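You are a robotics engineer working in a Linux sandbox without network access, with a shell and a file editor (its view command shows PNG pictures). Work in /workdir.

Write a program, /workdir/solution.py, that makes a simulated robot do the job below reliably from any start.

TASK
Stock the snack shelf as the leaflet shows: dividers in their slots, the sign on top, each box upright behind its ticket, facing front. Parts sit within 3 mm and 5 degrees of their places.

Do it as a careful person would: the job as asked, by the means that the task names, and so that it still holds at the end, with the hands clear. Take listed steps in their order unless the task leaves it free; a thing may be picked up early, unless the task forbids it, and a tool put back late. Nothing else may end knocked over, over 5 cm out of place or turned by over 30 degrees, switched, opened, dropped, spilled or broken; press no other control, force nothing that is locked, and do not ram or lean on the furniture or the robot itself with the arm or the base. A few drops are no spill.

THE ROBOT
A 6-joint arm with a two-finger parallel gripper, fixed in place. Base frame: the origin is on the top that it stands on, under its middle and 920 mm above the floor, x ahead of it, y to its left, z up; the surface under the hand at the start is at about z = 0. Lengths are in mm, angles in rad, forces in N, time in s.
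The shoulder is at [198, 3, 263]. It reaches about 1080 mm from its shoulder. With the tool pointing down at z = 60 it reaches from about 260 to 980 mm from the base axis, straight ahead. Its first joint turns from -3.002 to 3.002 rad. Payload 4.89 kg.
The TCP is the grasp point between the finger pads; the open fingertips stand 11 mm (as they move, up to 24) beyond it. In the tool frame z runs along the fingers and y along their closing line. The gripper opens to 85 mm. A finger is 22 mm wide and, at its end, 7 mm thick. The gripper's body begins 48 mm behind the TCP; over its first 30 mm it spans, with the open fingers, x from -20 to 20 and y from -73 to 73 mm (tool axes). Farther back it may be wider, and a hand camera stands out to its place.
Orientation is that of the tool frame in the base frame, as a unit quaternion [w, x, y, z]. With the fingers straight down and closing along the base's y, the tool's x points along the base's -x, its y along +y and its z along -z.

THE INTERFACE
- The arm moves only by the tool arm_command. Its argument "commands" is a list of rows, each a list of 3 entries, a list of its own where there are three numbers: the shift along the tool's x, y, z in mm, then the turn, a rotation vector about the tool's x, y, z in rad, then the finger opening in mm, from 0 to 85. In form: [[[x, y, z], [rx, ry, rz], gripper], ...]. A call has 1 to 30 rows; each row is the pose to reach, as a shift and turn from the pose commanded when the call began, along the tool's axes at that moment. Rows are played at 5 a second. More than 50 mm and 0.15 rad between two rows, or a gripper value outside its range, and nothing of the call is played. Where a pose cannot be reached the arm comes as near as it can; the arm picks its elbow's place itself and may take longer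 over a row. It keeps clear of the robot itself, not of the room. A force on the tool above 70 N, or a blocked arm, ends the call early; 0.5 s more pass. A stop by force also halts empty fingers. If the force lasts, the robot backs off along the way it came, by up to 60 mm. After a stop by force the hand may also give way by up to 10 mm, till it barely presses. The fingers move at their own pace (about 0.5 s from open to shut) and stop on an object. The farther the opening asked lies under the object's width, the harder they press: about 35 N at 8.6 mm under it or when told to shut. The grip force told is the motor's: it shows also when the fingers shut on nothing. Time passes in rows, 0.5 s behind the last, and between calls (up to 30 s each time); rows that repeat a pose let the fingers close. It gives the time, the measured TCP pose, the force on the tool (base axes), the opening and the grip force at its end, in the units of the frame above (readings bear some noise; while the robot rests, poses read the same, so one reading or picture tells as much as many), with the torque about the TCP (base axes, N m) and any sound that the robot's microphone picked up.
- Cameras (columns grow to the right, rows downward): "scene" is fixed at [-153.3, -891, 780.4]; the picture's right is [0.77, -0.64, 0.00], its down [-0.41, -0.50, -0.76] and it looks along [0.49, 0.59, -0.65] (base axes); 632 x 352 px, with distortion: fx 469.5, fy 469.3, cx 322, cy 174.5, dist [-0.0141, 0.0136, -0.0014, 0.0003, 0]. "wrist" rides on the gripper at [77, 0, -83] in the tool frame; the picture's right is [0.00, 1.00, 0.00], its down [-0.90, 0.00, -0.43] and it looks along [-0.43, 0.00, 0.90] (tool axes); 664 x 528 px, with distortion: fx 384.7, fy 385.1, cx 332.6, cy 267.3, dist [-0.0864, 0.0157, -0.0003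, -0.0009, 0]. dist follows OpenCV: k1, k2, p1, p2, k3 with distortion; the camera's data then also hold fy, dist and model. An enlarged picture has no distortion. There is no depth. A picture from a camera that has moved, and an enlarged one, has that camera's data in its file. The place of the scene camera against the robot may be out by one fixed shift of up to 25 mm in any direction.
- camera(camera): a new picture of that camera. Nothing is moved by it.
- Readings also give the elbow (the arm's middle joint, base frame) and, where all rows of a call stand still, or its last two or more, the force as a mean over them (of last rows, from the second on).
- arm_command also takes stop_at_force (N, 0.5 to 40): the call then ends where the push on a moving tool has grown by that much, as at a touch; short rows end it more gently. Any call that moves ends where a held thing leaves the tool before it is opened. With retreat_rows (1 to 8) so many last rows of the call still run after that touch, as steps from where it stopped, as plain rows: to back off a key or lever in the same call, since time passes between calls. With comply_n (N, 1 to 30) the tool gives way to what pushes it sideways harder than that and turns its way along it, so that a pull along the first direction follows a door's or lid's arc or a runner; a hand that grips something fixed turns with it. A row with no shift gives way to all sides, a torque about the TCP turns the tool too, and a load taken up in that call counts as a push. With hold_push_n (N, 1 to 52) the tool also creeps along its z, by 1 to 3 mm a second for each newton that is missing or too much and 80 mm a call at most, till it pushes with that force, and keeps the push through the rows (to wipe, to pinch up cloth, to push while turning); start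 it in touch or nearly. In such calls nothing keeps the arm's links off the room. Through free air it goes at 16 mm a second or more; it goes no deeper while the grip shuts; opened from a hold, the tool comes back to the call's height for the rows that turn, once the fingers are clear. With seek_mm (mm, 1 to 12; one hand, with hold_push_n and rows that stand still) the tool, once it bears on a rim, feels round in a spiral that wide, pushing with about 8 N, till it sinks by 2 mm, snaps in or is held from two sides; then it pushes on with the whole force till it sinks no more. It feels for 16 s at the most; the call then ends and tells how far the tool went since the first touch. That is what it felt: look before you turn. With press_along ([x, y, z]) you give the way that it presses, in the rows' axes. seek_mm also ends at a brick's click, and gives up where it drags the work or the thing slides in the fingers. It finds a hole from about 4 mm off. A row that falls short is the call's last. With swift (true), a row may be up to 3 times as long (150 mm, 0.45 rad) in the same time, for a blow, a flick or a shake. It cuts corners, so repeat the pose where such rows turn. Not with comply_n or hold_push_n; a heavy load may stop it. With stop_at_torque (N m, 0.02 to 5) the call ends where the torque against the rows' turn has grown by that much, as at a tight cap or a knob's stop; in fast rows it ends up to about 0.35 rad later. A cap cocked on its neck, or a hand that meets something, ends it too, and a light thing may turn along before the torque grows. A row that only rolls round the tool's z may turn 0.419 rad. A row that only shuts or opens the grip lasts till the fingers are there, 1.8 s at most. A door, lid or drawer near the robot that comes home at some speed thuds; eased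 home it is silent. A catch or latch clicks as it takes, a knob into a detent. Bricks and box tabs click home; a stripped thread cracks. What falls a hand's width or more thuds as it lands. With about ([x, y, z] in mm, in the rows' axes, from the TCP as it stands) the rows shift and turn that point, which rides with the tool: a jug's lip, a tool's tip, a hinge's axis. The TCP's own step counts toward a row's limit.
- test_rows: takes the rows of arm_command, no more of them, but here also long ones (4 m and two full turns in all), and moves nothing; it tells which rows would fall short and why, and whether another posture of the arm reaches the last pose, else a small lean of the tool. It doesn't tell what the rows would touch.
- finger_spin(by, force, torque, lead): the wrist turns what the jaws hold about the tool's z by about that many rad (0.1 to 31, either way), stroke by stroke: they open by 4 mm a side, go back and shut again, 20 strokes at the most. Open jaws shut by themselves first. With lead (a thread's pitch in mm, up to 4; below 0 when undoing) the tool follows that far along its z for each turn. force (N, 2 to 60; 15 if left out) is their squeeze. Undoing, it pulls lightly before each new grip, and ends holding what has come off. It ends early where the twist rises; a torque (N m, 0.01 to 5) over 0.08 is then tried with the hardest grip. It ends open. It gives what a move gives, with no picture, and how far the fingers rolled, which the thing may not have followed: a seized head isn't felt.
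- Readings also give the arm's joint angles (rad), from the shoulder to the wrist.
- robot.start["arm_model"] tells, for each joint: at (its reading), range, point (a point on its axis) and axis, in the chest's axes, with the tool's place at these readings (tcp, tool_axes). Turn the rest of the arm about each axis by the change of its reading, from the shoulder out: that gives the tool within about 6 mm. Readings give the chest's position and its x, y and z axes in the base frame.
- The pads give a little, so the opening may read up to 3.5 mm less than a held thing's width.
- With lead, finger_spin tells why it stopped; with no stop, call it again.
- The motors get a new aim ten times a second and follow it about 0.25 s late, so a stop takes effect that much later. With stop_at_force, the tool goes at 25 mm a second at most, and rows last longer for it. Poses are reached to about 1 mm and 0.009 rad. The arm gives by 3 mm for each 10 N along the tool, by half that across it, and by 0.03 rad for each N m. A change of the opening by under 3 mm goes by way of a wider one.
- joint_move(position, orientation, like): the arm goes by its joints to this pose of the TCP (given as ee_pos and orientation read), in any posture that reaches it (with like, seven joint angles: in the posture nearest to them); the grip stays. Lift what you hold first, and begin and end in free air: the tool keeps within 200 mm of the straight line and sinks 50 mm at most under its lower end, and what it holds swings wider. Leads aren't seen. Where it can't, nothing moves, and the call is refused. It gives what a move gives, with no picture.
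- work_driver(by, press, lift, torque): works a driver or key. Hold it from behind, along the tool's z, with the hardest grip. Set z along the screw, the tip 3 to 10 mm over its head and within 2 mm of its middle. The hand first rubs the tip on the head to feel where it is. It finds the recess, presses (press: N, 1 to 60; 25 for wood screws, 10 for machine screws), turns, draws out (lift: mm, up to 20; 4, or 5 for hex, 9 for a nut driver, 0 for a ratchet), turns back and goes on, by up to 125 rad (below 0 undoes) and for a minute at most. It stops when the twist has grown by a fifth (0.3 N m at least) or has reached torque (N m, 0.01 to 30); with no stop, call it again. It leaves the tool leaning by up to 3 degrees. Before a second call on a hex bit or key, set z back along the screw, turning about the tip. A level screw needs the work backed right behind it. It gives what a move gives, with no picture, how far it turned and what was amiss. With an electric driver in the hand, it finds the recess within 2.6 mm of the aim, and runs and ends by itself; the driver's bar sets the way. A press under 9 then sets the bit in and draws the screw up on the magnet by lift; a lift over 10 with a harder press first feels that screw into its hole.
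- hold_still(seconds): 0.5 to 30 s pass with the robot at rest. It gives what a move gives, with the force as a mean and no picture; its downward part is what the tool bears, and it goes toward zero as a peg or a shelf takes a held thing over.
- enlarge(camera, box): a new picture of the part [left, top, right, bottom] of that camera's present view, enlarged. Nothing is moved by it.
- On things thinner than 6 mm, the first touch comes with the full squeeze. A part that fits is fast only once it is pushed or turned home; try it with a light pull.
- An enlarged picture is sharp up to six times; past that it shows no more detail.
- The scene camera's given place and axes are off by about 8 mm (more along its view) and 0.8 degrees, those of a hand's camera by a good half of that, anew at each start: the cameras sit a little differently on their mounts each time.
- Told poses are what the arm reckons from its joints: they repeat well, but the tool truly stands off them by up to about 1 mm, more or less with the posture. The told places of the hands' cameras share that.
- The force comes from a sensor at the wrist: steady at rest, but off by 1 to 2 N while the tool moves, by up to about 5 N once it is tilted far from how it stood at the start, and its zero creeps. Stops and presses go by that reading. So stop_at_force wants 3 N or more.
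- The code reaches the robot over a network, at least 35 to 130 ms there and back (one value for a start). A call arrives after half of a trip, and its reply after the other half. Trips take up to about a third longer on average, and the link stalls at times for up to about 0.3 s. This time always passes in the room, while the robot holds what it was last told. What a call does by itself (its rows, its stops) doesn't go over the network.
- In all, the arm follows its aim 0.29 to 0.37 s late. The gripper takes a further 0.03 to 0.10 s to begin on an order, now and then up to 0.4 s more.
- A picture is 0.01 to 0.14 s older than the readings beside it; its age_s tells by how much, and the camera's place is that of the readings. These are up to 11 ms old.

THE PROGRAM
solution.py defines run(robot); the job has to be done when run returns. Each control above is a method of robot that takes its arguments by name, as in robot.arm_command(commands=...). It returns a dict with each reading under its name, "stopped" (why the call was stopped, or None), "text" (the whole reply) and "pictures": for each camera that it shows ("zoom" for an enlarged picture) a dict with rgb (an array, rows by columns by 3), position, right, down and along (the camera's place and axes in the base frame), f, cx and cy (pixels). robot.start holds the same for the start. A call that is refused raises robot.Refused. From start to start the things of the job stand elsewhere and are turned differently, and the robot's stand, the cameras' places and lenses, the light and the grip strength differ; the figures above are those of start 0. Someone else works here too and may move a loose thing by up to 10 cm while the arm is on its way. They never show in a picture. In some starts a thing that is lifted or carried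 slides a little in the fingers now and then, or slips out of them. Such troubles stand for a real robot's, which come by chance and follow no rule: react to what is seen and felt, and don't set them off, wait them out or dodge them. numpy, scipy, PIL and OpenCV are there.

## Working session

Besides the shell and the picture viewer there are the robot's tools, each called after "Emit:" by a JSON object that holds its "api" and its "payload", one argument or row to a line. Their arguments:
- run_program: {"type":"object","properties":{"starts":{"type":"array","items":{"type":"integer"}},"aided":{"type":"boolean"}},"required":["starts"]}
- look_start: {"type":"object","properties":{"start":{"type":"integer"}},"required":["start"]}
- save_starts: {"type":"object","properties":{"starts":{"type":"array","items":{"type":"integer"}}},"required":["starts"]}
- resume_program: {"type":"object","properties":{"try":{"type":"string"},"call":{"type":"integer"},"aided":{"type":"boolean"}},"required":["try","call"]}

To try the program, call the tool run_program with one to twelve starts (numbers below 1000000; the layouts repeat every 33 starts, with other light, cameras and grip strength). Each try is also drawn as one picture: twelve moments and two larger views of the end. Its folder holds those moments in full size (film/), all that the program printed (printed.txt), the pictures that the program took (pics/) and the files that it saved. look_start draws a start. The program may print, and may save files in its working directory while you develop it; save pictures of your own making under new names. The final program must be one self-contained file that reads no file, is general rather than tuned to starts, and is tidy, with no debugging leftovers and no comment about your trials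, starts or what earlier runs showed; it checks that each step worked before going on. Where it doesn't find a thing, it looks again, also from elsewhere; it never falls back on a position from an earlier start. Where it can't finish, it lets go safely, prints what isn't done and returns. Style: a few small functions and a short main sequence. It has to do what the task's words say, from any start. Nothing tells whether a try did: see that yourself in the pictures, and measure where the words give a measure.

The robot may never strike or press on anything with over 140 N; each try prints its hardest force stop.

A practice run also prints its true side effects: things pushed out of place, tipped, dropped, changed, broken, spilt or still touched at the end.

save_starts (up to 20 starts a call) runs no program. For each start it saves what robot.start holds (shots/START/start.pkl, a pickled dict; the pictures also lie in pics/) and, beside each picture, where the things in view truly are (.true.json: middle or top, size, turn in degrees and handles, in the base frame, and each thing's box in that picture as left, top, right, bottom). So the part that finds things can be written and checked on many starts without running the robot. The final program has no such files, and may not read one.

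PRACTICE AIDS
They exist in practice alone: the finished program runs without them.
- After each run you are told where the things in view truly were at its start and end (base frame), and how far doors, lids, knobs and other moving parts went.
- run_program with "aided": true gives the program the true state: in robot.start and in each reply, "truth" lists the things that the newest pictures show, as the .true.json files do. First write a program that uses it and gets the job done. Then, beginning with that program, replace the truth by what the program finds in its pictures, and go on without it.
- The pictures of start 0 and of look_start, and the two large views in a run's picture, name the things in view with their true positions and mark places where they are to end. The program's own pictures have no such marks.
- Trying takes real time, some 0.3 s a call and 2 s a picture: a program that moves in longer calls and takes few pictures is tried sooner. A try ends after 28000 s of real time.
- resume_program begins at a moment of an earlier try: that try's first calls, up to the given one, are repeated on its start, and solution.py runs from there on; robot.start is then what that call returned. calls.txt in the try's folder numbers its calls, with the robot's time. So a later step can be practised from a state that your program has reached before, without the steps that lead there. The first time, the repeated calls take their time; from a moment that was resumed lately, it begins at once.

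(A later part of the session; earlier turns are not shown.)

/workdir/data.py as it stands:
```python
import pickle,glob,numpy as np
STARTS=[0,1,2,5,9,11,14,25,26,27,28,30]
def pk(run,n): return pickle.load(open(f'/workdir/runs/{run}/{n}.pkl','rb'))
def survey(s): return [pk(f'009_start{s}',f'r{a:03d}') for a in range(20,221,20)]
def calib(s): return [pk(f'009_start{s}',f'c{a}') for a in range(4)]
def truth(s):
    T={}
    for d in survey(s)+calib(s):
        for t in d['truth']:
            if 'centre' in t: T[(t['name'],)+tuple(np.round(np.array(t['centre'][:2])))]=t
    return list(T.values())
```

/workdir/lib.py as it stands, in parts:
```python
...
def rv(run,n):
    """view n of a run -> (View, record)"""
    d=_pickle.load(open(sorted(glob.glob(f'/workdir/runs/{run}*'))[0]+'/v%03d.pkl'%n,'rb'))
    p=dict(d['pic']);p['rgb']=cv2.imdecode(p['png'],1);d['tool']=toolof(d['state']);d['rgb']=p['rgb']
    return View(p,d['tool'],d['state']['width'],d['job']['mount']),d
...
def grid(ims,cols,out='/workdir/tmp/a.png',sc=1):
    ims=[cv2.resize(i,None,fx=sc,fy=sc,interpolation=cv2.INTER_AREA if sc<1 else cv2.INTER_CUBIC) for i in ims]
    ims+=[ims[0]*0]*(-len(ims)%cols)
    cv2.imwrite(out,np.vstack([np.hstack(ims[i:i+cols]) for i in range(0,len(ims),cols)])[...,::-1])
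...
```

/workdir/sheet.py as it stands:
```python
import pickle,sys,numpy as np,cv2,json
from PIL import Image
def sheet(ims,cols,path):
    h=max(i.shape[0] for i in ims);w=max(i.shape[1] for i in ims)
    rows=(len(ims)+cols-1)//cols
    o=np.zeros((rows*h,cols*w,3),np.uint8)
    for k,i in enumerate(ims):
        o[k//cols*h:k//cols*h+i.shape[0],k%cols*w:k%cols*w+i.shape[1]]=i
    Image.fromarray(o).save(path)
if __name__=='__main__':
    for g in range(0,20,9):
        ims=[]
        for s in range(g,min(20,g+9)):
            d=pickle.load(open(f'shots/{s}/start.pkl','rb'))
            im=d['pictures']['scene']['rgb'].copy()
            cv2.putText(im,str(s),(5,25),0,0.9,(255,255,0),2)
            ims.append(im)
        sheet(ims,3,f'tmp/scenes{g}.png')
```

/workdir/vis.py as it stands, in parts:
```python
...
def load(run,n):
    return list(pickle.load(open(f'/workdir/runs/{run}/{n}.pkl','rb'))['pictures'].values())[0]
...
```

```bash
cd /workdir && cat src/d_job.py
```

```text
# ---------------------------------------------------------------- planning

@dataclass
class Plan:
    """How a part is taken and where it is set down."""
    cost: float
    flipped: bool
    span: int               # the part's size between the pads
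    grasp: np.ndarray       # the tool's pose in the part's frame
    twin: np.ndarray        # the half turn, if any, by which the part is taken the other way round
    seat: np.ndarray        # the part's pose as it is set down

    def pick(self, part):
        return part.at @ self.twin @ self.grasp


def overhead(x, y, z=340):
    """The tool pose with the camera looking straight down, the fingers leading to the left."""
    return pose(x, y, z, yaw=np.degrees(np.arctan2(y, x)) + 90, pitch=25) @ DOWN


@lru_cache
def grasps(part):
    """Ways to hold a part from above, as (cost, span, tool pose in the part's frame)."""
    width, thickness, _ = part.size
    grips = [(0, thickness, 0), (0, thickness, 180)] + [(4, width, 90), (4, width, 270)] * (width < 40)
    shifts, found = (0,) if part.socket else (0, -12, 12), []
    for (cost, span, yaw), tilt, shift, less in product(grips, range(-40, 41, 10), shifts, range(0, 25, 4)):
        sin, cos = np.sin(np.radians(abs(tilt))), np.cos(np.radians(tilt))
        depth = part.depth - less - 11 * sin
        touch = min(38, depth / cos) / 2        # from the fingertips to the middle of the contact
        tool = (pose(yaw=yaw) @ pose(shift, 0, touch * cos - depth, pitch=tilt) @ DOWN
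                @ pose(z=touch - fingertip(span)))
        if depth > 11 and distance(part.shape.points, hand_shape(span + 16).faces(tool)).min() > 6:
            shallow = less / 3 + max(0, 28 - depth) ** 2 / 14
            found.append((cost + abs(tilt / 10) ** 1.5 + abs(shift) / 4 + shallow, span, tool))
    return found


def leaning(part, lean):
    """A part tipped to its front about its foot."""
    height = part.size[2]
    rise = part.size[1] / 2 * np.sin(np.radians(abs(lean)))
    return pose(z=rise - height, roll=lean) @ pose(z=height)


def plans(part, seats, things):
    """Ways to bring a part to one of the (cost, seat) pairs that the joints and the things
    around allow, roughly the best first."""
    room = lru_cache(None)(lambda span, tool: gap(hand_shape(span), np.frombuffer(tool).reshape(4, 4), things))
    twins, waiting = [np.eye(4)] + [HALF_TURN] * part.reversible, []
    options = [Plan(cost + extra + 2 * flipped, flipped, span, grasp, twin, seat)
               for (cost, span, grasp), (extra, seat), twin, flipped
               in product(grasps(part), seats, twins, (False, True))]
    for number, plan in enumerate(sorted(options, key=lambda one: one.cost)):
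        while waiting and waiting[0][0] <= plan.cost:
            yield heappop(waiting)[2]
        ends = plan.pick(part), plan.seat @ plan.grasp
        if all(reachable(tool, plan.flipped, 0.03) for tool in (*ends, raised(ends[0], 60))):
            to_arm = min(arm_room(tool, plan.flipped) for tool in ends)
            to_things = np.array([room(plan.span, tool.tobytes()) for tool in ends])
            if to_arm > 55 and to_things.min() > 4:
                plan.cost += max(0, 85 - to_arm) / 6 + (np.maximum(12 - to_things, 0) ** 2).sum() / 9
                heappush(waiting, (plan.cost, number, plan))
    yield from (plan for _, _, plan in sorted(waiting))


def hover(part, seat, held, flipped, things):
    """The tool pose above a seat that keeps the part clear of all, even if it has slid down."""
    lift = next(lift for lift in range(10, 400, 5) if gap(part.shape, raised(seat, lift), things) > 10)
    tool = seat @ inv(held)
    return highest(tool, tool[2, 3] + lift + SAG, flipped)


def routes(start, goal, flipped, moving, things):
    """Clear ways from start to goal, the lowest first: up, across and down. `moving` holds the
    hand and its load as (shape, pose in the tool frame)."""
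    hang = max(tool[2, 3] - apply(tool @ on, shape.points)[:, 2].min()
               for tool in (start, goal) for shape, on in moving)
    detours = [None, (pose(yaw=(bearing(start) + bearing(goal)) / 2) @ pose(480))[:2, 3]]
    detours += [thing.at[:2, 3] + facing(thing.at)[:2, :2] @ (-65, side)
                for thing in things if thing.name == "shelf" for side in (-270, 270)]
    for sag in (SAG, 0)[len(moving) == 1:]:
        for z, detour in product(np.arange(CRUISE + hang + sag, CEILING, 20), detours):
            across = [start, goal]
            if detour is not None:
                across.insert(1, pose(*detour - goal[:2, 3]) @ goal)
            across = [highest(tool, z, flipped) for tool in across]
            path = through([start, *across, goal], flipped) or [goal]
            if (min(tool[2, 3] for tool in across) > CRUISE + hang - 15
                    and all(reachable(tool, flipped) for tool in path)
                    and all(gap(shape, raised(tool @ on, -drop), things) > 9
                            for tool in through(across, flipped, 15)
                            for (shape, on), drop in zip(moving, (0, sag)))):
                yield path


# ---------------------------------------------------------------- the job

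class Job:
    def __init__(self, robot):
        self.arm, self.shelf, self.steps = Arm(robot), make_shelf(), make_steps()
        self.parts = sum(self.steps, [])
        self.spots = []                     # bare places on the table
        self.load, self.held = None, None   # the part in the fingers and its pose in the tool frame

    def things(self, *without):
        """What is known to stand on the table."""
        return [thing for thing in [self.shelf] + self.parts
                if thing.at is not None and thing is not self.load and thing not in without]

    def screens(self, *without):
        """The solids that may hide something from the camera."""
        faces = [thing.shape.faces(thing.at) for thing in self.things(*without)]
        if self.load and self.load not in without:
            faces.append(self.load.shape.faces(self.arm.tool @ self.held))
        return faces

    # ------------------------------------------------------------ getting about

    def travel(self, *goals):
        """Go to the first of the goals that can be reached."""
        arm = self.arm
        moving = [(hand_shape(round(max(arm.width, arm.opening))), np.eye(4))]
        if self.load:
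            moving.append((self.load.shape, self.held))
        for goal in goals:
            ways = routes(arm.tool, goal, arm.flipped, moving, self.things())
            for path in filter(arm.allows, islice(ways, 8)):
                return arm.play(path)
        raise Trouble("there is no way there")

    def set_wrist(self, flipped):
        """Flip the wrist high above the table, where both postures reach."""
        if flipped != self.arm.flipped:
            self.travel(*(pose(yaw=around) @ pose(450, 0, 340, pitch=-20) @ pose(yaw=yaw) @ DOWN
                          for around in (35, 0, 60) for yaw in (-90, 90)))
            self.arm.flip_wrist()

    # ------------------------------------------------------------ finding things

    def look_from(self, tools):
        self.set_wrist(False)
        self.arm.opening, views = 85, []
        for tool in tools:
            self.travel(tool)
            views.append(self.arm.look())
        return views

    def look_round(self, radius=470):
        bearings = np.radians(np.linspace(-70, 90, 9))
        return self.look_from([overhead(radius * np.cos(b), radius * np.sin(b)) for b in bearings])

    def look_at(self, part, grasp, aside=False):
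        """Look at a part from above a grasp, or from a little to the side of that."""
        z = max(grasp[2, 3] + max(75, 0.6 * part.size[0]), CRUISE + 28)
        shift = aside * (part.size[2] + 90) / 3
        edge_on = [grasp] if abs(grasp[:3, 1] @ part.at[:3, 1]) > 0.7 else [
            pose(*grasp[:3, 3], heading(grasp) + turn) @ DOWN for turn in (90, -90)]
        tools = [highest(tool @ pose(y=y), z, self.arm.flipped) for tool in edge_on for y in {shift, -shift}]
        self.arm.opening = 60
        self.travel(*sorted(tools, key=lambda tool: abs(norm(tool[:2, 3]) - 420)))
        return self.arm.look()

    def find_shelf(self, views):
        """Find the shelf, then settle its pose and the camera's from four closer views."""
        shelf = self.shelf
        shelf.at = search(shelf, views, pose(350), 500, 5)[0]
        close = self.look_from([facing(shelf.at) @ pose(*stand) @ DOWN for stand in
                                [(30, -40, 250, 90, 0), (70, -100, 250, 0, 20),
                                 (70, 100, 250, 0, 20), (30, 40, 250, -90, 0)]])
        calibrate(shelf, close)
        if fit(shelf.shape, shelf.at, close, np.zeros(6), [1.5], self.screens(shelf))[1] < 0.5:
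            shelf.at = None
            raise Trouble("the shelf was not found")

    def spot(self, parts, views, centre, radius):
        """Look for standing parts in the views. The small ones, which hide least, come last."""
        for part in parts:
            part.at = None
        for size, alike in groupby(sorted(parts, key=lambda p: p.size[::-1], reverse=True),
                                   key=lambda p: p.size):
            alike = list(alike)
            guess = pose(*centre, TRAY_FLOOR + size[2], yaw=-90)
            for where in sightings(alike[0], views, guess, radius, self.screens(), 4 * len(alike)):
                if alike and gap(alike[0].shape, where, self.things()) > -1:
                    alike.pop(0).at = where

    def survey(self):
        views = self.look_round()
        self.find_shelf(views)
        self.spot(self.parts, views, (300, 0), 750)
        self.spots = bare_spots(self.shelf, views)[:4]

    def seek(self, part, near):
        """Find a part again: round where it was, then on the whole table."""
        if near is not None:
            x, y = near[:2, 3]
            views = self.look_from([overhead(x, y) @ pose(-shift) for shift in (-40, 40)])
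            self.spot([part], views, (x, y), 180)
        for radius in (470, 560):
            if part.at is None:
                self.spot([part], self.look_round(radius), (300, 0), 750)
        if part.at is None:
            raise Trouble("it was not found")

    def track_shelf(self, view):
        """Bring the poses of the shelf and of what it bears up to date; gives how they moved."""
        shelf, others = self.shelf, self.screens(self.shelf)
        where, support = fit(shelf.shape, shelf.at, [view], (2, 2, 0.3, 0, 0, 0.2), (3, 1.5), others)
        if support < 0.5:
            where, support = max((fit(shelf.shape, start, [view], (3, 3, 0.3, 0, 0, 1), others=others)
                                  for start in search(shelf, [view], shelf.at, 120, 2, turn=30)),
                                 key=lambda one: one[1])
        if support < 0.45:
            raise Trouble("the shelf is not where it was")
        moved = pose(*where[:3, 3], heading(where)) @ inv(shelf.at)
        for thing in [shelf] + [part for part in self.parts if part.done]:
            thing.at = moved @ thing.at
        return moved

    # ------------------------------------------------------------ choosing a plan

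    def shelf_seats(self, part):
        """The part's place; a box may go in leaning a little, to keep the hand clear."""
        return [(lean ** 2 / 16, self.shelf.at @ part.place @ leaning(part, lean))
                for lean in ((0,) if part.socket else (0, 3, 5, 7, 9))]

    def workable(self, part, plan):
        """Whether the arm can carry out a plan, with a little to spare toward its base."""
        arm, things, held = self.arm, self.things(part), inv(plan.grasp)
        pick, put = plan.pick(part), plan.seat @ plan.grasp
        over = hover(part, plan.seat, held, plan.flipped, things)
        moving = [(hand_shape(plan.span), np.eye(4)), (part.shape, held)]
        carry = next(routes(pick, over, plan.flipped, moving, things), None)
        if not carry:
            return False
        self.set_wrist(plan.flipped)
        fetch = next(routes(arm.tool, pick, arm.flipped, [(hand_shape(60), np.eye(4))], things), None)
        inward = pose(*-6 * put[:2, 3] / norm(put[:2, 3]))
        return fetch and arm.allows(fetch, carry, [inward @ over], [inward @ put])

    def choose(self, part, seats):
        """The best workable plan. Among like ones, those that need no flip of the wrist go first."""
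        tried = {False: [], True: []}
        for _, band in groupby(plans(part, seats, self.things(part)), lambda one: one.cost // 4):
            for plan in sorted(band, key=lambda one: one.flipped != self.arm.flipped):
                wrists = np.array([(tool @ pose(60, 0, -160))[:3, 3]
                                   for tool in (plan.pick(part), plan.seat @ plan.grasp)])
                if all(norm(wrists - others, axis=1).max() > 9 for others in tried[plan.flipped]):
                    if self.workable(part, plan):
                        return plan
                    tried[plan.flipped].append(wrists)
        raise Trouble("there is no way to take it")

    # ------------------------------------------------------------ handling

    def approach(self, part, seats):
        """Go above the part, and look until it is where the plan has it."""
        for _ in range(4):
            if part.at is None:
                self.seek(part, None)
            plan, expected = self.choose(part, seats), part.at
            views = [self.look_at(part, plan.pick(part), aside)
                     for aside in ((True, False) if part.socket else (False,))]
            seen = sightings(part, views, expected, 12, self.screens(part), 2)
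            if not seen:
                part.at = None
                self.seek(part, expected)
                continue
            part.at = fit(part.outline, seen[0], views[-1:], (2, 0.5, 0.1, 0, 0, 0.5), (2, 1.5),
                          self.screens(part))[0]
            if norm(offset(expected, part.at)) < 6:
                return plan
        raise Trouble("it does not stay put")

    def opening(self, part, span, tool, most):
        """How wide the fingers may open round a part without touching its neighbours."""
        return span + np.clip(gap(hand_shape(span), tool, self.things(part)), 5, most)

    def pick(self, part, plan):
        arm, grasp = self.arm, plan.pick(part)
        arm.opening = self.opening(part, plan.span, grasp, 14)
        arm.move(raised(grasp, to=arm.tool[2, 3]), 15)
        arm.move(grasp, 5, stop_at_force=6)
        arm.grip(max(plan.span - part.pinch, 0))
        if not arm.holding or arm.width > plan.span + 4:
            raise Trouble("the grasp missed")
        x, _, z = offset(grasp, arm.tool)[:3]
        self.load, self.held, self.span = part, pose(-x, 0, -z) @ inv(plan.grasp), plan.span
        arm.move(raised(arm.tool, 25), 8)
        self.check_hold(arm.look(), 3.6)

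    def check_hold(self, view, aside=0.9):
        """Measure how the load sits in the fingers: it may have slid, or turned at a bump."""
        if not self.arm.holding:
            raise Trouble("it left the fingers")
        if self.load.marks:
            self.held = fit_hold(self.load, self.held, self.arm.tool, view, aside)[0]

    def lower(self, seat):
        """Lower the load until it bears; tells whether it is then down in the seat."""
        arm, part, goal = self.arm, self.load, seat @ inv(self.held)
        above = lambda: arm.tool[2, 3] - goal[2, 3]
        stages = [(part.socket + 20, 5), (-10, 2.5)] if part.socket else [(50, 5), (0, 4)]
        for lift, step in stages:
            path = through([arm.tool, raised(goal, above()), raised(goal, lift)], arm.flipped, step)
            if arm.follow(path, stop_at_force=6 if part.socket else 4):
                break
        if not part.socket:
            self.check_hold(arm.look(), 2.4)
            miss = offset(seat, arm.tool @ self.held)
            return miss[2] < 5 and abs(miss[4]) < 4
        for _ in range(3):
            if arm.holding and above() > 4:
                arm.feel_in()
            if not arm.holding or above() < -9:
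                return False
            if above() < 4 or arm.held_fast(seat[:3, 1]):
                return True
        return False

    def put(self, seat, on_shelf):
        """Bring the load over a seat and lower it in; after a bump, try a little aside."""
        part = self.load
        for attempt in range(4):
            self.travel(hover(part, seat, self.held, self.arm.flipped, self.things()))
            view = self.arm.look()
            self.check_hold(view)
            if on_shelf:
                seat = self.track_shelf(view) @ seat
            if self.lower(seat @ pose((0, 0, 1.2, -1.2)[attempt])):
                return self.release(seat)
        raise Trouble("it does not go in")

    def release(self, seat):
        arm, part = self.arm, self.load
        part.at, self.load = pose(*seat[:3, 3], heading(seat)), None
        arm.grip(self.opening(part, self.span, arm.tool, 10))
        arm.move(raised(arm.tool, 55), 12)

    def verify(self, part, grasp):
        """Look whether the part stands in its place."""
        place, views = self.shelf.at @ part.place, []
        for aside in (False, True):
            views.append(self.look_at(part, grasp, aside))
            seen = sightings(part, views, place, 4, self.screens(part), 1, lean=2 * bool(part.socket))
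            miss = min((norm(offset(place, where)) for where in seen), default=99)
            if miss < (7 if part.socket else 3.5):
                part.at, part.done = place, True
                return
        part.at = seen[0] if seen else None
        raise Trouble("it is not in its place")

    def stock(self, part):
        plan = self.approach(part, self.shelf_seats(part))
        self.pick(part, plan)
        self.put(plan.seat, on_shelf=True)
        self.verify(part, part.at @ plan.grasp)

    def recover(self):
        """Set down what is still held, and get the hand clear."""
        arm, part = self.arm, self.load
        if part and arm.holding:
            turn = heading(arm.tool @ self.held)
            seats = [part.at] if part.socket else [pose(*spot, part.size[2], turn) for spot in self.spots]
            for seat in seats:
                with suppress(Trouble):
                    return self.put(seat, on_shelf=False)
        if part:
            part.at, self.load = None, None
        if arm.opening < arm.width - 1 or part:
            arm.grip(min(arm.width + 10, 85))
        arm.follow(line(arm.tool, highest(arm.tool, arm.tool[2, 3] + 60, arm.flipped), arm.flipped, 12))


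def run(robot):
    job = Job(robot)
    job.survey()
    for step in job.steps:
        for part in 3 * step:
            try:
                if not part.done:
                    job.stock(part)
            except Trouble as trouble:
                print(f"{part.name}: {trouble}")
                job.recover()
    print("Not done:", [part.name for part in job.parts if not part.done])
```

```bash
cd /workdir && cat src/z_debug.py; cat lib.py; cat rep.py; cat lg.sh; cat sub.py; cat build.sh; ls; ls tries 2>/dev/null | tail -20
```

```text
# ---- practice-only logging
import pickle as _pk, time as _time, traceback as _tb
np.set_printoptions(precision=1, suppress=True, linewidth=200)
_S = dict(n=0, job=None, truth=[], t0=_time.time())
_log = open("log.txt", "w")
def _say(*a):
    print(*a, file=_log, flush=True)
def _p(T):
    return "None" if T is None else "(%.1f %.1f %.1f | %.1f)" % (*T[:3, 3], heading(T))
class _Robot:
    def __init__(s, r):
        s.r, s.start, s.calls, s.last = r, r.start, 0, r.start
        s.Refused = r.Refused
    def __getattr__(s, name):
        def call(**kw):
            o = getattr(s.r, name)(**kw); s.calls += 1
            job = _S["job"]
            if name == "camera" or name == "enlarge":
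                _S["n"] += 1
                pic = list(o["pictures"].values())[0]
                st = dict(shelf=job.shelf.at, parts=[p.at for p in job.parts], mount=job.arm.mount.copy(), held=job.held, load=job.load and job.load.name, done=[p.done for p in job.parts])
                q = {k: v for k, v in pic.items() if k != "rgb"}
                q["png"] = cv2.imencode(".png", pic["rgb"])[1]
                _pk.dump(dict(pic=q, state={k: v for k, v in s.last.items() if k not in ("pictures", "truth")}, truth=o.get("truth"), job=st), open("v%03d.pkl" % _S["n"], "wb"))
                _say("   #%d view %d" % (s.calls, _S["n"]))
                _S["truth"] = o.get("truth") or []
                if job.load:
                    c = apply(job.arm.tool @ job.held, np.array([0, 0, -job.load.size[2] / 2]))
                    ts = [t for t in _S["truth"] if "centre" in t and norm(t["centre"] - c) < 35 and "stepped" not in t["name"]]
                    if ts:
                        t = min(ts, key=lambda t: norm(t["centre"] - c)); _say("      held truth - belief", t["centre"] - c, t.get("yaw"), t.get("tilt"))
                for t in _S["truth"]:
                    if "yaw" in t and "divider" not in t["name"]:
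                        old = _S.get(t["name"]); _S[t["name"]] = t
                        if old and norm(np.subtract(old["centre"], t["centre"])) > 2.5:
                            _say("      TRUTH", t["name"], old["centre"], old["yaw"], "->", t["centre"], t["yaw"], t.get("tilt"))
            elif name == "test_rows":
                if "every row" not in o["text"]: _say("   #%d test:" % s.calls, o["text"][:100])
            else:
                s.last = o
                if "seek_mm" in kw: _say("   SEEK", *[l for l in o["text"].split("\n") if "first touch" in l or "felt" in l])
                _say("   #%d %s n=%d t=%.0f" % (s.calls, name[:5], len(kw.get("commands", [])), o["clock"]), o["ee_pos"], "F", o["contact_force"], "w", o["width"], o["grasp_force"], o["stopped"] or "", o.get("sound") or "", *[l for l in o["text"].split("\n") if "sound" in l or "heard" in l])
            return o
        return call
def _wrap(cls, name, show):
    f = getattr(cls, name)
    def g(self, *a, **k):
        r = f(self, *a, **k)
        try: show(self, r, *a)
        except Exception as e: _say("logfail", name, e)
        return r
    setattr(cls, name, g)
_init = Job.__init__
def _i(self, robot):
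    _init(self, robot); _S["job"] = self
ONLY = []
Job.__init__ = _i
_stock = Job.stock
def _st(self, part):
    if ONLY and not any(k in part.name for k in ONLY): return
    _say("==", part.name, _p(part.at), "real %.0f cpu %.0f" % (_time.time() - _S["t0"], _time.process_time()))
    try: _stock(self, part)
    except Trouble as e:
        _say("!! TROUBLE", part.name, e); raise
Job.stock = _st
_wrap(Job, "choose", lambda s, r, p, *a: _say("  plan flip", r.flipped, "cost %.1f" % r.cost, "span", r.span, "lean %.0f" % np.degrees(np.arccos(min(1, r.seat[2, 2]))), "tilt %.0f" % np.degrees(np.arccos(-r.grasp[2, 2])), "tip", apply(r.grasp, np.array([0, 0, fingertip(r.span)])), "at", _p(p.at)))
_wrap(Job, "spot", lambda s, r, ps, *a: _say("  spot", *[p.name + _p(p.at) for p in ps]))
_wrap(Job, "find_shelf", lambda s, r, *a: _say("  shelf", _p(s.shelf.at), "mount", offset(np.eye(4), s.arm.mount)))
def _fol(s, r, path):
    if not r: _say("        err", s.tool[:3, 3] - path[-1][:3, 3], np.round(offset(path[-1], s.tool)[3:] * 10), "dz")
_wrap(Arm, "follow", _fol)
_wrap(Job, "lower", lambda s, r, seat: _say("   lower miss", offset(seat, s.arm.tool @ s.held), r))
_wrap(Arm, "held_fast", lambda s, r, way: _say("   TUG", r))
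_fh = fit_hold
def fit_hold(part, held, tool, view, slack):
    r = _fh(part, held, tool, view, slack)
    _say("     fit check_hold", offset(held, r[0])[[0, 2, 4]], "match %.2f" % r[1])
    return r
_sg = sightings
def sightings(part, views, guess, radius, others, keep=4, **k):
    r = _sg(part, views, guess, radius, others, keep, **k)
    import sys
    if radius < 50:
        sup = [(round(_fit(part.outline, w, views, np.zeros(6), [1.5], others)[1], 2), *np.round(looks_right(part, w, views, others), 2)) for w in r[:1]]
        _say("     fit", "verify" if radius < 5 else "sightings", *[offset(guess, w)[[0, 1, 5]] for w in r[:3]], *np.array(sup, float).round(2).tolist())
    return r
_fit = fit
def fit(shape, start, views, slack, reaches=(5, 2.5, 1.5), others=()):
    r = _fit(shape, start, views, slack, reaches, others)
    import sys
    who = sys._getframe(1).f_code.co_name
    if who not in ("calibrate", "sightings", "approach"):
        _say("     fit", who, offset(start, r[0]), "support %.2f" % r[1], _p(r[0]))
    return r
_run = run
def run(robot):
    try: _run(_Robot(robot))
    except Exception:
        _say(_tb.format_exc()); print(_tb.format_exc()[-700:])
    _say("END real %.0f cpu %.0f" % (_time.time() - _S["t0"], _time.process_time()))
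import glob,time
exec(''.join(open(f).read() for f in sorted(glob.glob('/workdir/src/[a-d]_*.py'))))
from sheet import sheet
from data import *
def toolof(o): return frame(Rotation.from_quat(o['orientation'],scalar_first=True),o['ee_pos'])
def mkview(d,mount):
    o=d['state'];return View(list(d['pictures'].values())[0],toolof(o),o['width'],mount)
def draw(view,items,mask=True,sc=1):
    im=np.float32(view.rgb)
    if mask: im[view.free<.5]=im[view.free<.5]*0.6+(0,0,90)
    im=cv2.resize(im.clip(0,255).astype(np.uint8),None,fx=sc,fy=sc,interpolation=cv2.INTER_CUBIC)
    for sh,T in items:
        P=apply(T,sh.points);P=P[view.shows(P,sh.faces(T))]
        for u in (view.project(P)+.5)*sc-.5: cv2.circle(im,(int(u[0]*16),int(u[1]*16)),12,(255,0,255),-1,cv2.LINE_AA,4)
    return im[::-1,::-1].copy()
def tpose(t):
    c=t['centre']
    if 'stepped' in t['name']: return pose(c[0],c[1],0,t['yaw'])
    return pose(c[0],c[1],t['foot_top_z'][1],t['yaw']+(90 if 'divider' in t['name'] else 0))
np.set_printoptions(precision=2,suppress=True,linewidth=170)
import pickle as _pickle
def rv(run,n):
    """view n of a run -> (View, record)"""
    d=_pickle.load(open(sorted(glob.glob(f'/workdir/runs/{run}*'))[0]+'/v%03d.pkl'%n,'rb'))
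    p=dict(d['pic']);p['rgb']=cv2.imdecode(p['png'],1);d['tool']=toolof(d['state']);d['rgb']=p['rgb']
    return View(p,d['tool'],d['state']['width'],d['job']['mount']),d
def rjob(d):
    class R: pass
    r=R();r.start=d['state'];job=Job(r);s=d['job'];job.arm.mount[:]=s['mount'];job.shelf.at=s['shelf'];job.held=s['held']
    for p,a,dn in zip(job.parts,s['parts'],s['done']):
        p.at,p.done=a,dn
        if p.name==s['load']: job.load=p
    return job
def grid(ims,cols,out='/workdir/tmp/a.png',sc=1):
    ims=[cv2.resize(i,None,fx=sc,fy=sc,interpolation=cv2.INTER_AREA if sc<1 else cv2.INTER_CUBIC) for i in ims]
    ims+=[ims[0]*0]*(-len(ims)%cols)
    cv2.imwrite(out,np.vstack([np.hstack(ims[i:i+cols]) for i in range(0,len(ims),cols)])[...,::-1])
def show(run,ns,cols=3,sc=1,box=None):
    ims=[]
    for n in ns:
        im=rv(run,n)[1]['rgb'][::-1,::-1].copy()
        if box: im=im[box[1]:box[3],box[0]:box[2]].copy()
        cv2.putText(im,str(n),(4,18),0,.6,(255,255,0),2);ims.append(im)
    grid(ims,cols,sc=sc)
def crop(view,items,centre,half=60,sc=5,mask=False):
    im=draw(view,items,mask,sc)[::-1,::-1]
    u,v=(view.project(np.array([centre],float))[0]*sc).astype(int);h=half*sc
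    return cv2.copyMakeBorder(im,h,h,h,h,0)[v:v+2*h,u:u+2*h][::-1,::-1].copy()
"""compact report of runs: rep.py 017"""
from lib import *
import sys,re,os,pickle
def report(run):
    L=open(f'runs/{run}/log.txt').read().split('\n');name='';out=[];cur=None
    for l in L:
        if l.startswith('== '):
            name=re.match(r'== (.*?) (\(|None)',l).group(1);cur=[name.replace('divider ','d').replace('back ','b').replace('front ','f')[:6]];out.append(cur)
        if cur is None: continue
        m=re.search(r'view (\d+)',l)
        if m and len(cur)==1: cur.append('v'+m.group(1))
        nums=lambda:np.array(re.findall(r'-?\d+\.?\d*',l[l.index('['):l.index(']')]),float)
        if 'fit check_hold' in l:
            e=nums();mt=float(l.split()[-1])
            if abs(e[1])>2.5 or abs(e[2])>1.2 or abs(e[0])>1.5 or mt<.35: cur.append('hold(%.0f,%.0f,%.0f m%.2f)'%(*e,mt))
        elif 'lower miss' in l:
            e=nums()
            if abs(e[2])>3 or abs(e[4])>1.5 or norm(e[:2])>1.8: cur.append('miss(%.0f,%.0f,%.0f p%.0f)'%tuple(e[[0,1,2,4]]))
        elif 'SEEK' in l: cur.append('SEEK'+''.join(re.findall(r'\[[^\]]*\]',l)[:1]))
        elif 'TUG' in l: cur.append('tug'+l.split()[-1][0])
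        elif 'TROUBLE' in l: cur.append('!!'+l[len(name)+12:][:50])
        elif ' spot ' in l: cur.append('spot')
        elif ' test:' in l:
            if cur[-1][0]=='T' and cur[-1][1:].isdigit(): cur[-1]='T%d'%(int(cur[-1][1:])+1)
            else: cur.append('T1')
        elif 'joint' in l and '#' in l: cur.append('flip')
        elif 'left the tool' in l: cur.append('LEFT')
        elif 'fit sightings' in l:
            if '[' not in l or norm(nums())>3.5: cur.append('sight'+(str(nums().round()) if '[' in l else '-'))
        elif 'fit verify' in l:
            if '[' not in l or norm(nums()[:2])>2.4: cur.append('ver'+(str(nums()) if '[' in l else '-'))
        elif 'track_shelf' in l:
            sp=float(re.search(r'support ([\d.]+)',l).group(1))
            if sp<.55 or norm(nums()[:2])>1.6: cur.append('shelf%s%.2f'%(nums()[:2],sp))
        elif 'thud' in l or 'crack' in l: cur.append('SOUND')
    print(run,'|',' | '.join(' '.join(c) for c in out if len(c)>2),'|',[l for l in L if l.startswith('END')],'TRACEBACK' if any('Traceback' in l for l in L) else '')
    fs=sorted(glob.glob(f'runs/{run}/v*.pkl'));last={};TS=None
    for f in fs:
        d=pickle.load(open(f,'rb'));S=d['job']['shelf']
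        if S is None or not d['truth']: continue
        TS=next((t['centre'][:2] for t in d['truth'] if 'stepped' in t['name']),TS)
        if TS is not None: S=pose(*TS,0,heading(S))
        for p in PARTS:
            c=apply(S@p.place,np.array([0,0,-p.size[2]/2]));key='divider' if 'divider' in p.name else p.name[:3]
            if key!='divider': ts=[t for t in d['truth'] if key in t['name'] and 'yaw' in t]
            else: ts=[t for t in d['truth'] if key in t['name'] and 'centre' in t and norm(t['centre']-c)<25]
            if ts: last[p.name]=((ts[0]['centre']-c)@S[:3,:3],(ts[0]['yaw']-heading(S)+(90 if key=='divider' else 180))%(180 if key=='divider' else 360)-(90 if key=='divider' else 180),ts[0].get('tilt'))
    if last:
        print('   unseen',[p.name for p in PARTS if p.name not in last],'off:',[(k,e.round(1).tolist(),round(y),t) for k,(e,y,t) in last.items() if norm(e)>2.3 or abs(y)>2.5 or (t or 0)>2])
        E=np.array([e for k,(e,y,t) in last.items() if 'div' not in k and norm(e)<6]);print('   boxes mean',E.mean(0),'sd',E.std(0))
PARTS=sum(make_steps(),[])
for a in sys.argv[1:]:
    for r in sorted(glob.glob(f'runs/{a}*')): report(os.path.basename(r))
#!/bin/sh
# lg.sh RUN FROM TO : a compact piece of a log
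sed -n "/^== $2/,/^== $3/p" runs/$1/log.txt | grep -v "^        err" | sed -e 's/stopped in row \([0-9]*\): the force on the tool changed.*/TOUCH \1/' -e 's/arm_c //' -e 's/  */ /g' | cut -c1-${4:-170}
def sub(p,*pairs):
    s=open(p).read()
    for a,b in pairs:
        assert s.count(a)==1,(s.count(a),a)
        s=s.replace(a,b)
    open(p,'w').write(s)
#!/bin/sh
cd /workdir
if [ "$1" = final ]; then cat src/[a-d]_*.py > solution.py; else cat src/[a-d]_*.py src/z_debug.py > solution.py; fi
python3 -m py_compile solution.py && wc -l solution.py
__pycache__
build.sh
data.py
dev.py
fitshelf.py
geo.py
grips.py
kin.py
lg.sh
lib.py
mk.py
mk2.py
moved.py
pics
rep.py
runs
sheet.py
shots
sim.py
solution.py
src
start0
sub.py
t1.py
t10.py
t11.py
t12.py
t13.py
t14.py
t15.py
t16.py
t17.py
t18.py
t19.py
t2.py
t20.py
t21.py
t22.py
t23.py
t24.py
t25.py
t26.py
t27.py
t28.py
t3.py
t4.py
t5.py
t6.py
t7.py
t8.py
t9.py
tmp
vis.py
```

```bash
cd /workdir && ls runs | tr '\n' ' '; du -sh runs; df -h . | tail -1; cat t15.py; cat grips.py; python3 grips.py 022 | cut -c1-400
```

```text
002_start1 004_start4 005_start4 006_start4 007_start4 008_start4 009_start0 009_start1 009_start11 009_start14 009_start2 009_start25 009_start26 009_start27 009_start28 009_start30 009_start5 009_start9 010_start4 011_start4 012_start4 013_start2 013_start4 013_start5 014_start4 014_start5 015_start4 016_start4 017_start3 017_start6 018_start0 018_start1 018_start10 018_start12 018_start13 018_start25 018_start7 018_start8 019_start4 020_start0 020_start1 020_start12 020_start25 022_start1 022_start15 022_start16 022_start17 022_start18 022_start19 022_start20 022_start21 3.2G	runs
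/dev/vda        252G  4.7G   77G   6% /
"""dataset of first in-hand views with truth"""
from lib import *
from t7 import approach_views
import os,pickle
def holdset(runs):
    out=[]
    for run in runs:
        first=set()
        for name,n,kind in approach_views(run):
            if kind=='sightings': first.discard(name)
            if kind=='check_hold' and name not in first:
                first.add(name);v,d=rv(run,n);j=rjob(d);p=j.load
                if p is None: continue
                T=d['tool']@j.held;c=apply(T,np.array([0,0,-p.size[2]/2]))
                key='divider' if 'divider' in name else name[:3]
                tr=[t for t in d['truth'] if key in t['name'] and 'centre' in t and norm(t['centre']-c)<30]
                out.append(dict(run=run,n=n,v=v,tool=d['tool'],p=p,held=j.held,name=name,e=(np.array(tr[0]['centre'])-c)@T[:3,:3] if tr else None,sg=np.sign(apply(inv(T),v.camera[:3,3])[0]),job=j))
    return out
RUNS=sorted(os.path.basename(r) for r in glob.glob('runs/01[78]_*')+glob.glob('runs/02*_*'))
if __name__=='__main__':
    H=holdset(RUNS);by={}
    for h in H:
        p=h['p'];o=offset(h['held'],fit_hold(p,h['held'],h['tool'],h['v'],(1,.1) if p.socket else (.7,.2))[0]) if h['run']!='018_start8' else np.zeros(6)
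        by.setdefault('divider' if 'div' in h['name'] else h['name'],[]).append('%s(%s|%.1f,%.0f)'%('+' if h['sg']>0 else '-','%.1f,%.0f'%(h['e'][0]*h['sg'],h['e'][2]) if h['e'] is not None else '',o[0]*h['sg'],o[2]))
    for k,l in by.items(): print(k,*l)
import re,glob,sys
for r in sorted(sum((glob.glob(f'runs/{a}*') for a in sys.argv[1:]),[])):
    try: L=open(r+'/log.txt').read().split('\n')
    except: continue
    out={};name=None;prev=None
    for l in L:
        m=re.match(r'== (.*?) (\(|None)',l)
        if m: name=m.group(1);name='div' if 'divider' in name else name[:3];got=False;seen=False
        if 'fit sightings' in l: seen=True
        m=re.search(r'n=3 .* w ([\d.]+) ([\d.]+)',l)
        if m and name and seen and not got and float(m.group(1))<(31 if name not in('div','sig') else 5):
            got=True;out.setdefault(name,'%s/%s'%m.groups())
    print(r[5:].ljust(12),' '.join(f'{k} {v}' for k,v in out.items() if k!='sig'))
022_start1   div 4.0/23.2 pre 28.4/9.6 waf 29.6/3.5 coc 28.4/9.9 oat 28.4/10.0 che 29.6/12.9 gum 24.8/6.1 min 28.4/8.8 tof 28.4/10.0 fig 25.2/5.0 alm 28.4/9.3
022_start15  div 4.1/21.2 pre 28.8/8.4 waf 29.5/2.6 coc 28.3/9.6 oat 28.8/7.4 che 29.5/12.0 gum 24.7/5.7 min 28.8/7.7 tof 28.3/8.8 fig 25.2/4.9 alm 28.8/7.9
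022_start16  div 3.9/16.3 pre 28.3/9.1 waf 29.7/2.6 coc 28.3/9.0 oat 28.3/8.9 che 29.7/11.4 gum 24.4/6.4 min 28.3/9.3 tof 28.3/8.9 fig 25.3/4.6 alm 28.3/9.1
022_start17  div 4.0/18.2 pre 28.5/9.8 waf 29.5/3.1 coc 28.5/9.8 oat 28.5/9.7 che 29.5/12.6 gum 24.5/7.0 min 28.5/10.2 tof 28.5/10.0 fig 24.8/4.8 alm 28.5/9.6
022_start18  div 4.0/23.1 pre 28.3/9.8 waf 29.6/2.7 coc 28.3/10.1 oat 28.3/9.6 che 30.0/13.1 gum 24.9/6.0 min 28.3/9.6 tof 28.3/10.0 fig 25.3/5.1 alm 28.3/10.5
022_start19  div 4.0/21.0 pre 28.4/11.1 waf 29.5/3.3 coc 28.4/11.1 oat 28.4/11.5 che 29.5/14.1 gum 24.5/6.5 min 28.4/10.9 tof 28.4/11.1 fig 25.2/5.3 alm 28.4/10.3
022_start20  div 3.9/37.1 pre 28.3/15.3 waf 28.1/0.9 coc 28.1/17.4 oat 28.1/12.8 che 29.6/26.3 min 28.1/14.8 tof 28.1/15.8 fig 23.1/0.0 alm 27.6/12.3
022_start21  div 3.9/35.0 pre 28.1/14.1 waf 29.6/5.7 coc 28.3/14.4 oat 28.3/11.2 che 29.9/18.9 gum 23.9/6.4 min 28.3/12.1 tof 28.3/11.4 fig 24.4/6.1 alm 28.3/14.1
```

View /workdir/start0/pics/000_scene.png

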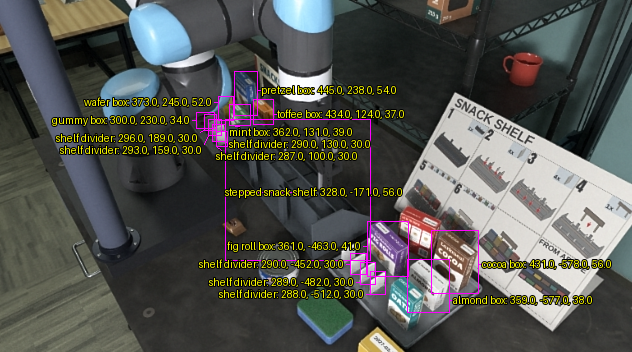

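```bash
cd /workdir && cat > t30.py <<'E'
from lib import *
import re,sys
def holdviews(run):
    """(name, view no, kind) for all box views with load"""
    out=[]
    for f in sorted(glob.glob(f'runs/{run}/v*.pkl')):
        d=_pickle.load(open(f,'rb'))
        if d['job']['load'] and 'div' not in d['job']['load'] and d['job']['load']!='sign': out.append((d['job']['load'],int(f[-7:-4])))
    return out
import pickle as _pickle
if __name__=='__main__':
    hv=holdviews(sys.argv[1]);print(hv)
    ims=[];seen={}
    for name,n in hv:
        seen[name]=seen.get(name,0)+1
        if seen[name]==1:
            im=rv(sys.argv[1],n)[1]['rgb'][::-1,::-1][0:400,170:500].copy();cv2.putText(im,f'{n} {name}',(4,390),0,.6,(255,255,0),2);ims.append(im)
    grid(ims,5,sc=.9)
E
python3 t30.py 022_start16; ls runs/022_start20 | grep -v "^v"; ./lg.sh 022_start20 wafers cocoa | head -20
```

```text
[('pretzels', 60), ('pretzels', 61), ('pretzels', 62), ('wafers', 65), ('wafers', 66), ('wafers', 67), ('cocoa', 70), ('cocoa', 71), ('cocoa', 72), ('oats', 75), ('oats', 76), ('oats', 77), ('cheese bites', 80), ('cheese bites', 81), ('cheese bites', 82), ('gummies', 85), ('gummies', 86), ('gummies', 87), ('mints', 91), ('mints', 92), ('mints', 93), ('toffee', 96), ('toffee', 97), ('toffee', 98), ('fig rolls', 101), ('fig rolls', 102), ('fig rolls', 103), ('fig rolls', 104), ('fig rolls', 105), ('almonds', 108), ('almonds', 109), ('almonds', 110), ('almonds', 111), ('almonds', 112), ('almonds', 113), ('almonds', 114), ('almonds', 115), ('almonds', 116), ('almonds', 117), ('almonds', 118), ('almonds', 119)]
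calls.txt
film
film.png
log.txt
pics
printed.txt
solution.py
== wafers (370.8 415.9 100.1 | -58.9) real 765 cpu 60
 plan flip False cost 9.9 span 30 lean 9 tilt 0 tip [ 0. 0. -28.] at (370.8 415.9 100.1 | -58.9)
 #294 n=10 t=535 [370.0, 415.4, 169.2] F [0.8, -0.3, -0.5] w 60.3 0.1 
 #295 view 64
 fit sightings [-1.2 0.5 -0.6] [-1.2 0.5 -0.6] [ -3.2 2.5 -179.1] [0.63, 0.86, 0.58]
 #296 n=2 t=537 [370.5, 417.4, 169.0] F [0.2, -0.5, 0.1] w 44.5 0.1 
 #297 n=16 t=541 [370.9, 416.4, 95.5] F [0.6, -0.3, -0.3] w 44.5 0.0 
 #298 n=3 t=543 [370.9, 416.5, 95.7] F [0.1, -0.2, -0.8] w 28.1 0.9 stopped in row 3: the held thing left the tool; the commanded pose is now the measured one 
!! TROUBLE wafers the grasp missed
 #299 n=6 t=545 [370.9, 416.6, 155.7] F [0.0, -1.1, -1.1] w 28.1 1.2 
== cocoa (424.2 -478.9 108.4 | -90.9) real 780 cpu 61
== wafers (370.7 417.2 100.2 | -59.5) real 903 cpu 68
 plan flip False cost 9.9 span 30 lean 9 tilt 0 tip [ 0. 0. -28.] at (370.7 417.2 100.2 | -59.5)
 #364 n=25 t=656 [369.4, 417.8, 239.3] F [0.4, -0.6, -0.3] w 60.8 0.2 
 #365 n=3 t=657 [371.2, 416.6, 170.8] F [0.3, 0.3, -0.6] w 60.8 0.1 
 #366 view 80
 fit sightings [ 2.5 -0.7 3.4] [ 2.6 -0.7 3.5] [ 2.6 1.5 -177.6] [0.73, 0.76, 0.54]
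 #367 n=3 t=659 [371.7, 415.0, 171.0] F [0.1, 0.0, -0.3] w 44.7 0.1 
 #368 n=17 t=663 [371.5, 414.2, 95.4] F [0.2, -0.3, -0.5] w 44.7 0.0 
 #369 n=3 t=664 [371.5, 414.2, 95.5] F [0.4, -0.3, -0.6] w 28.1 1.4 
```

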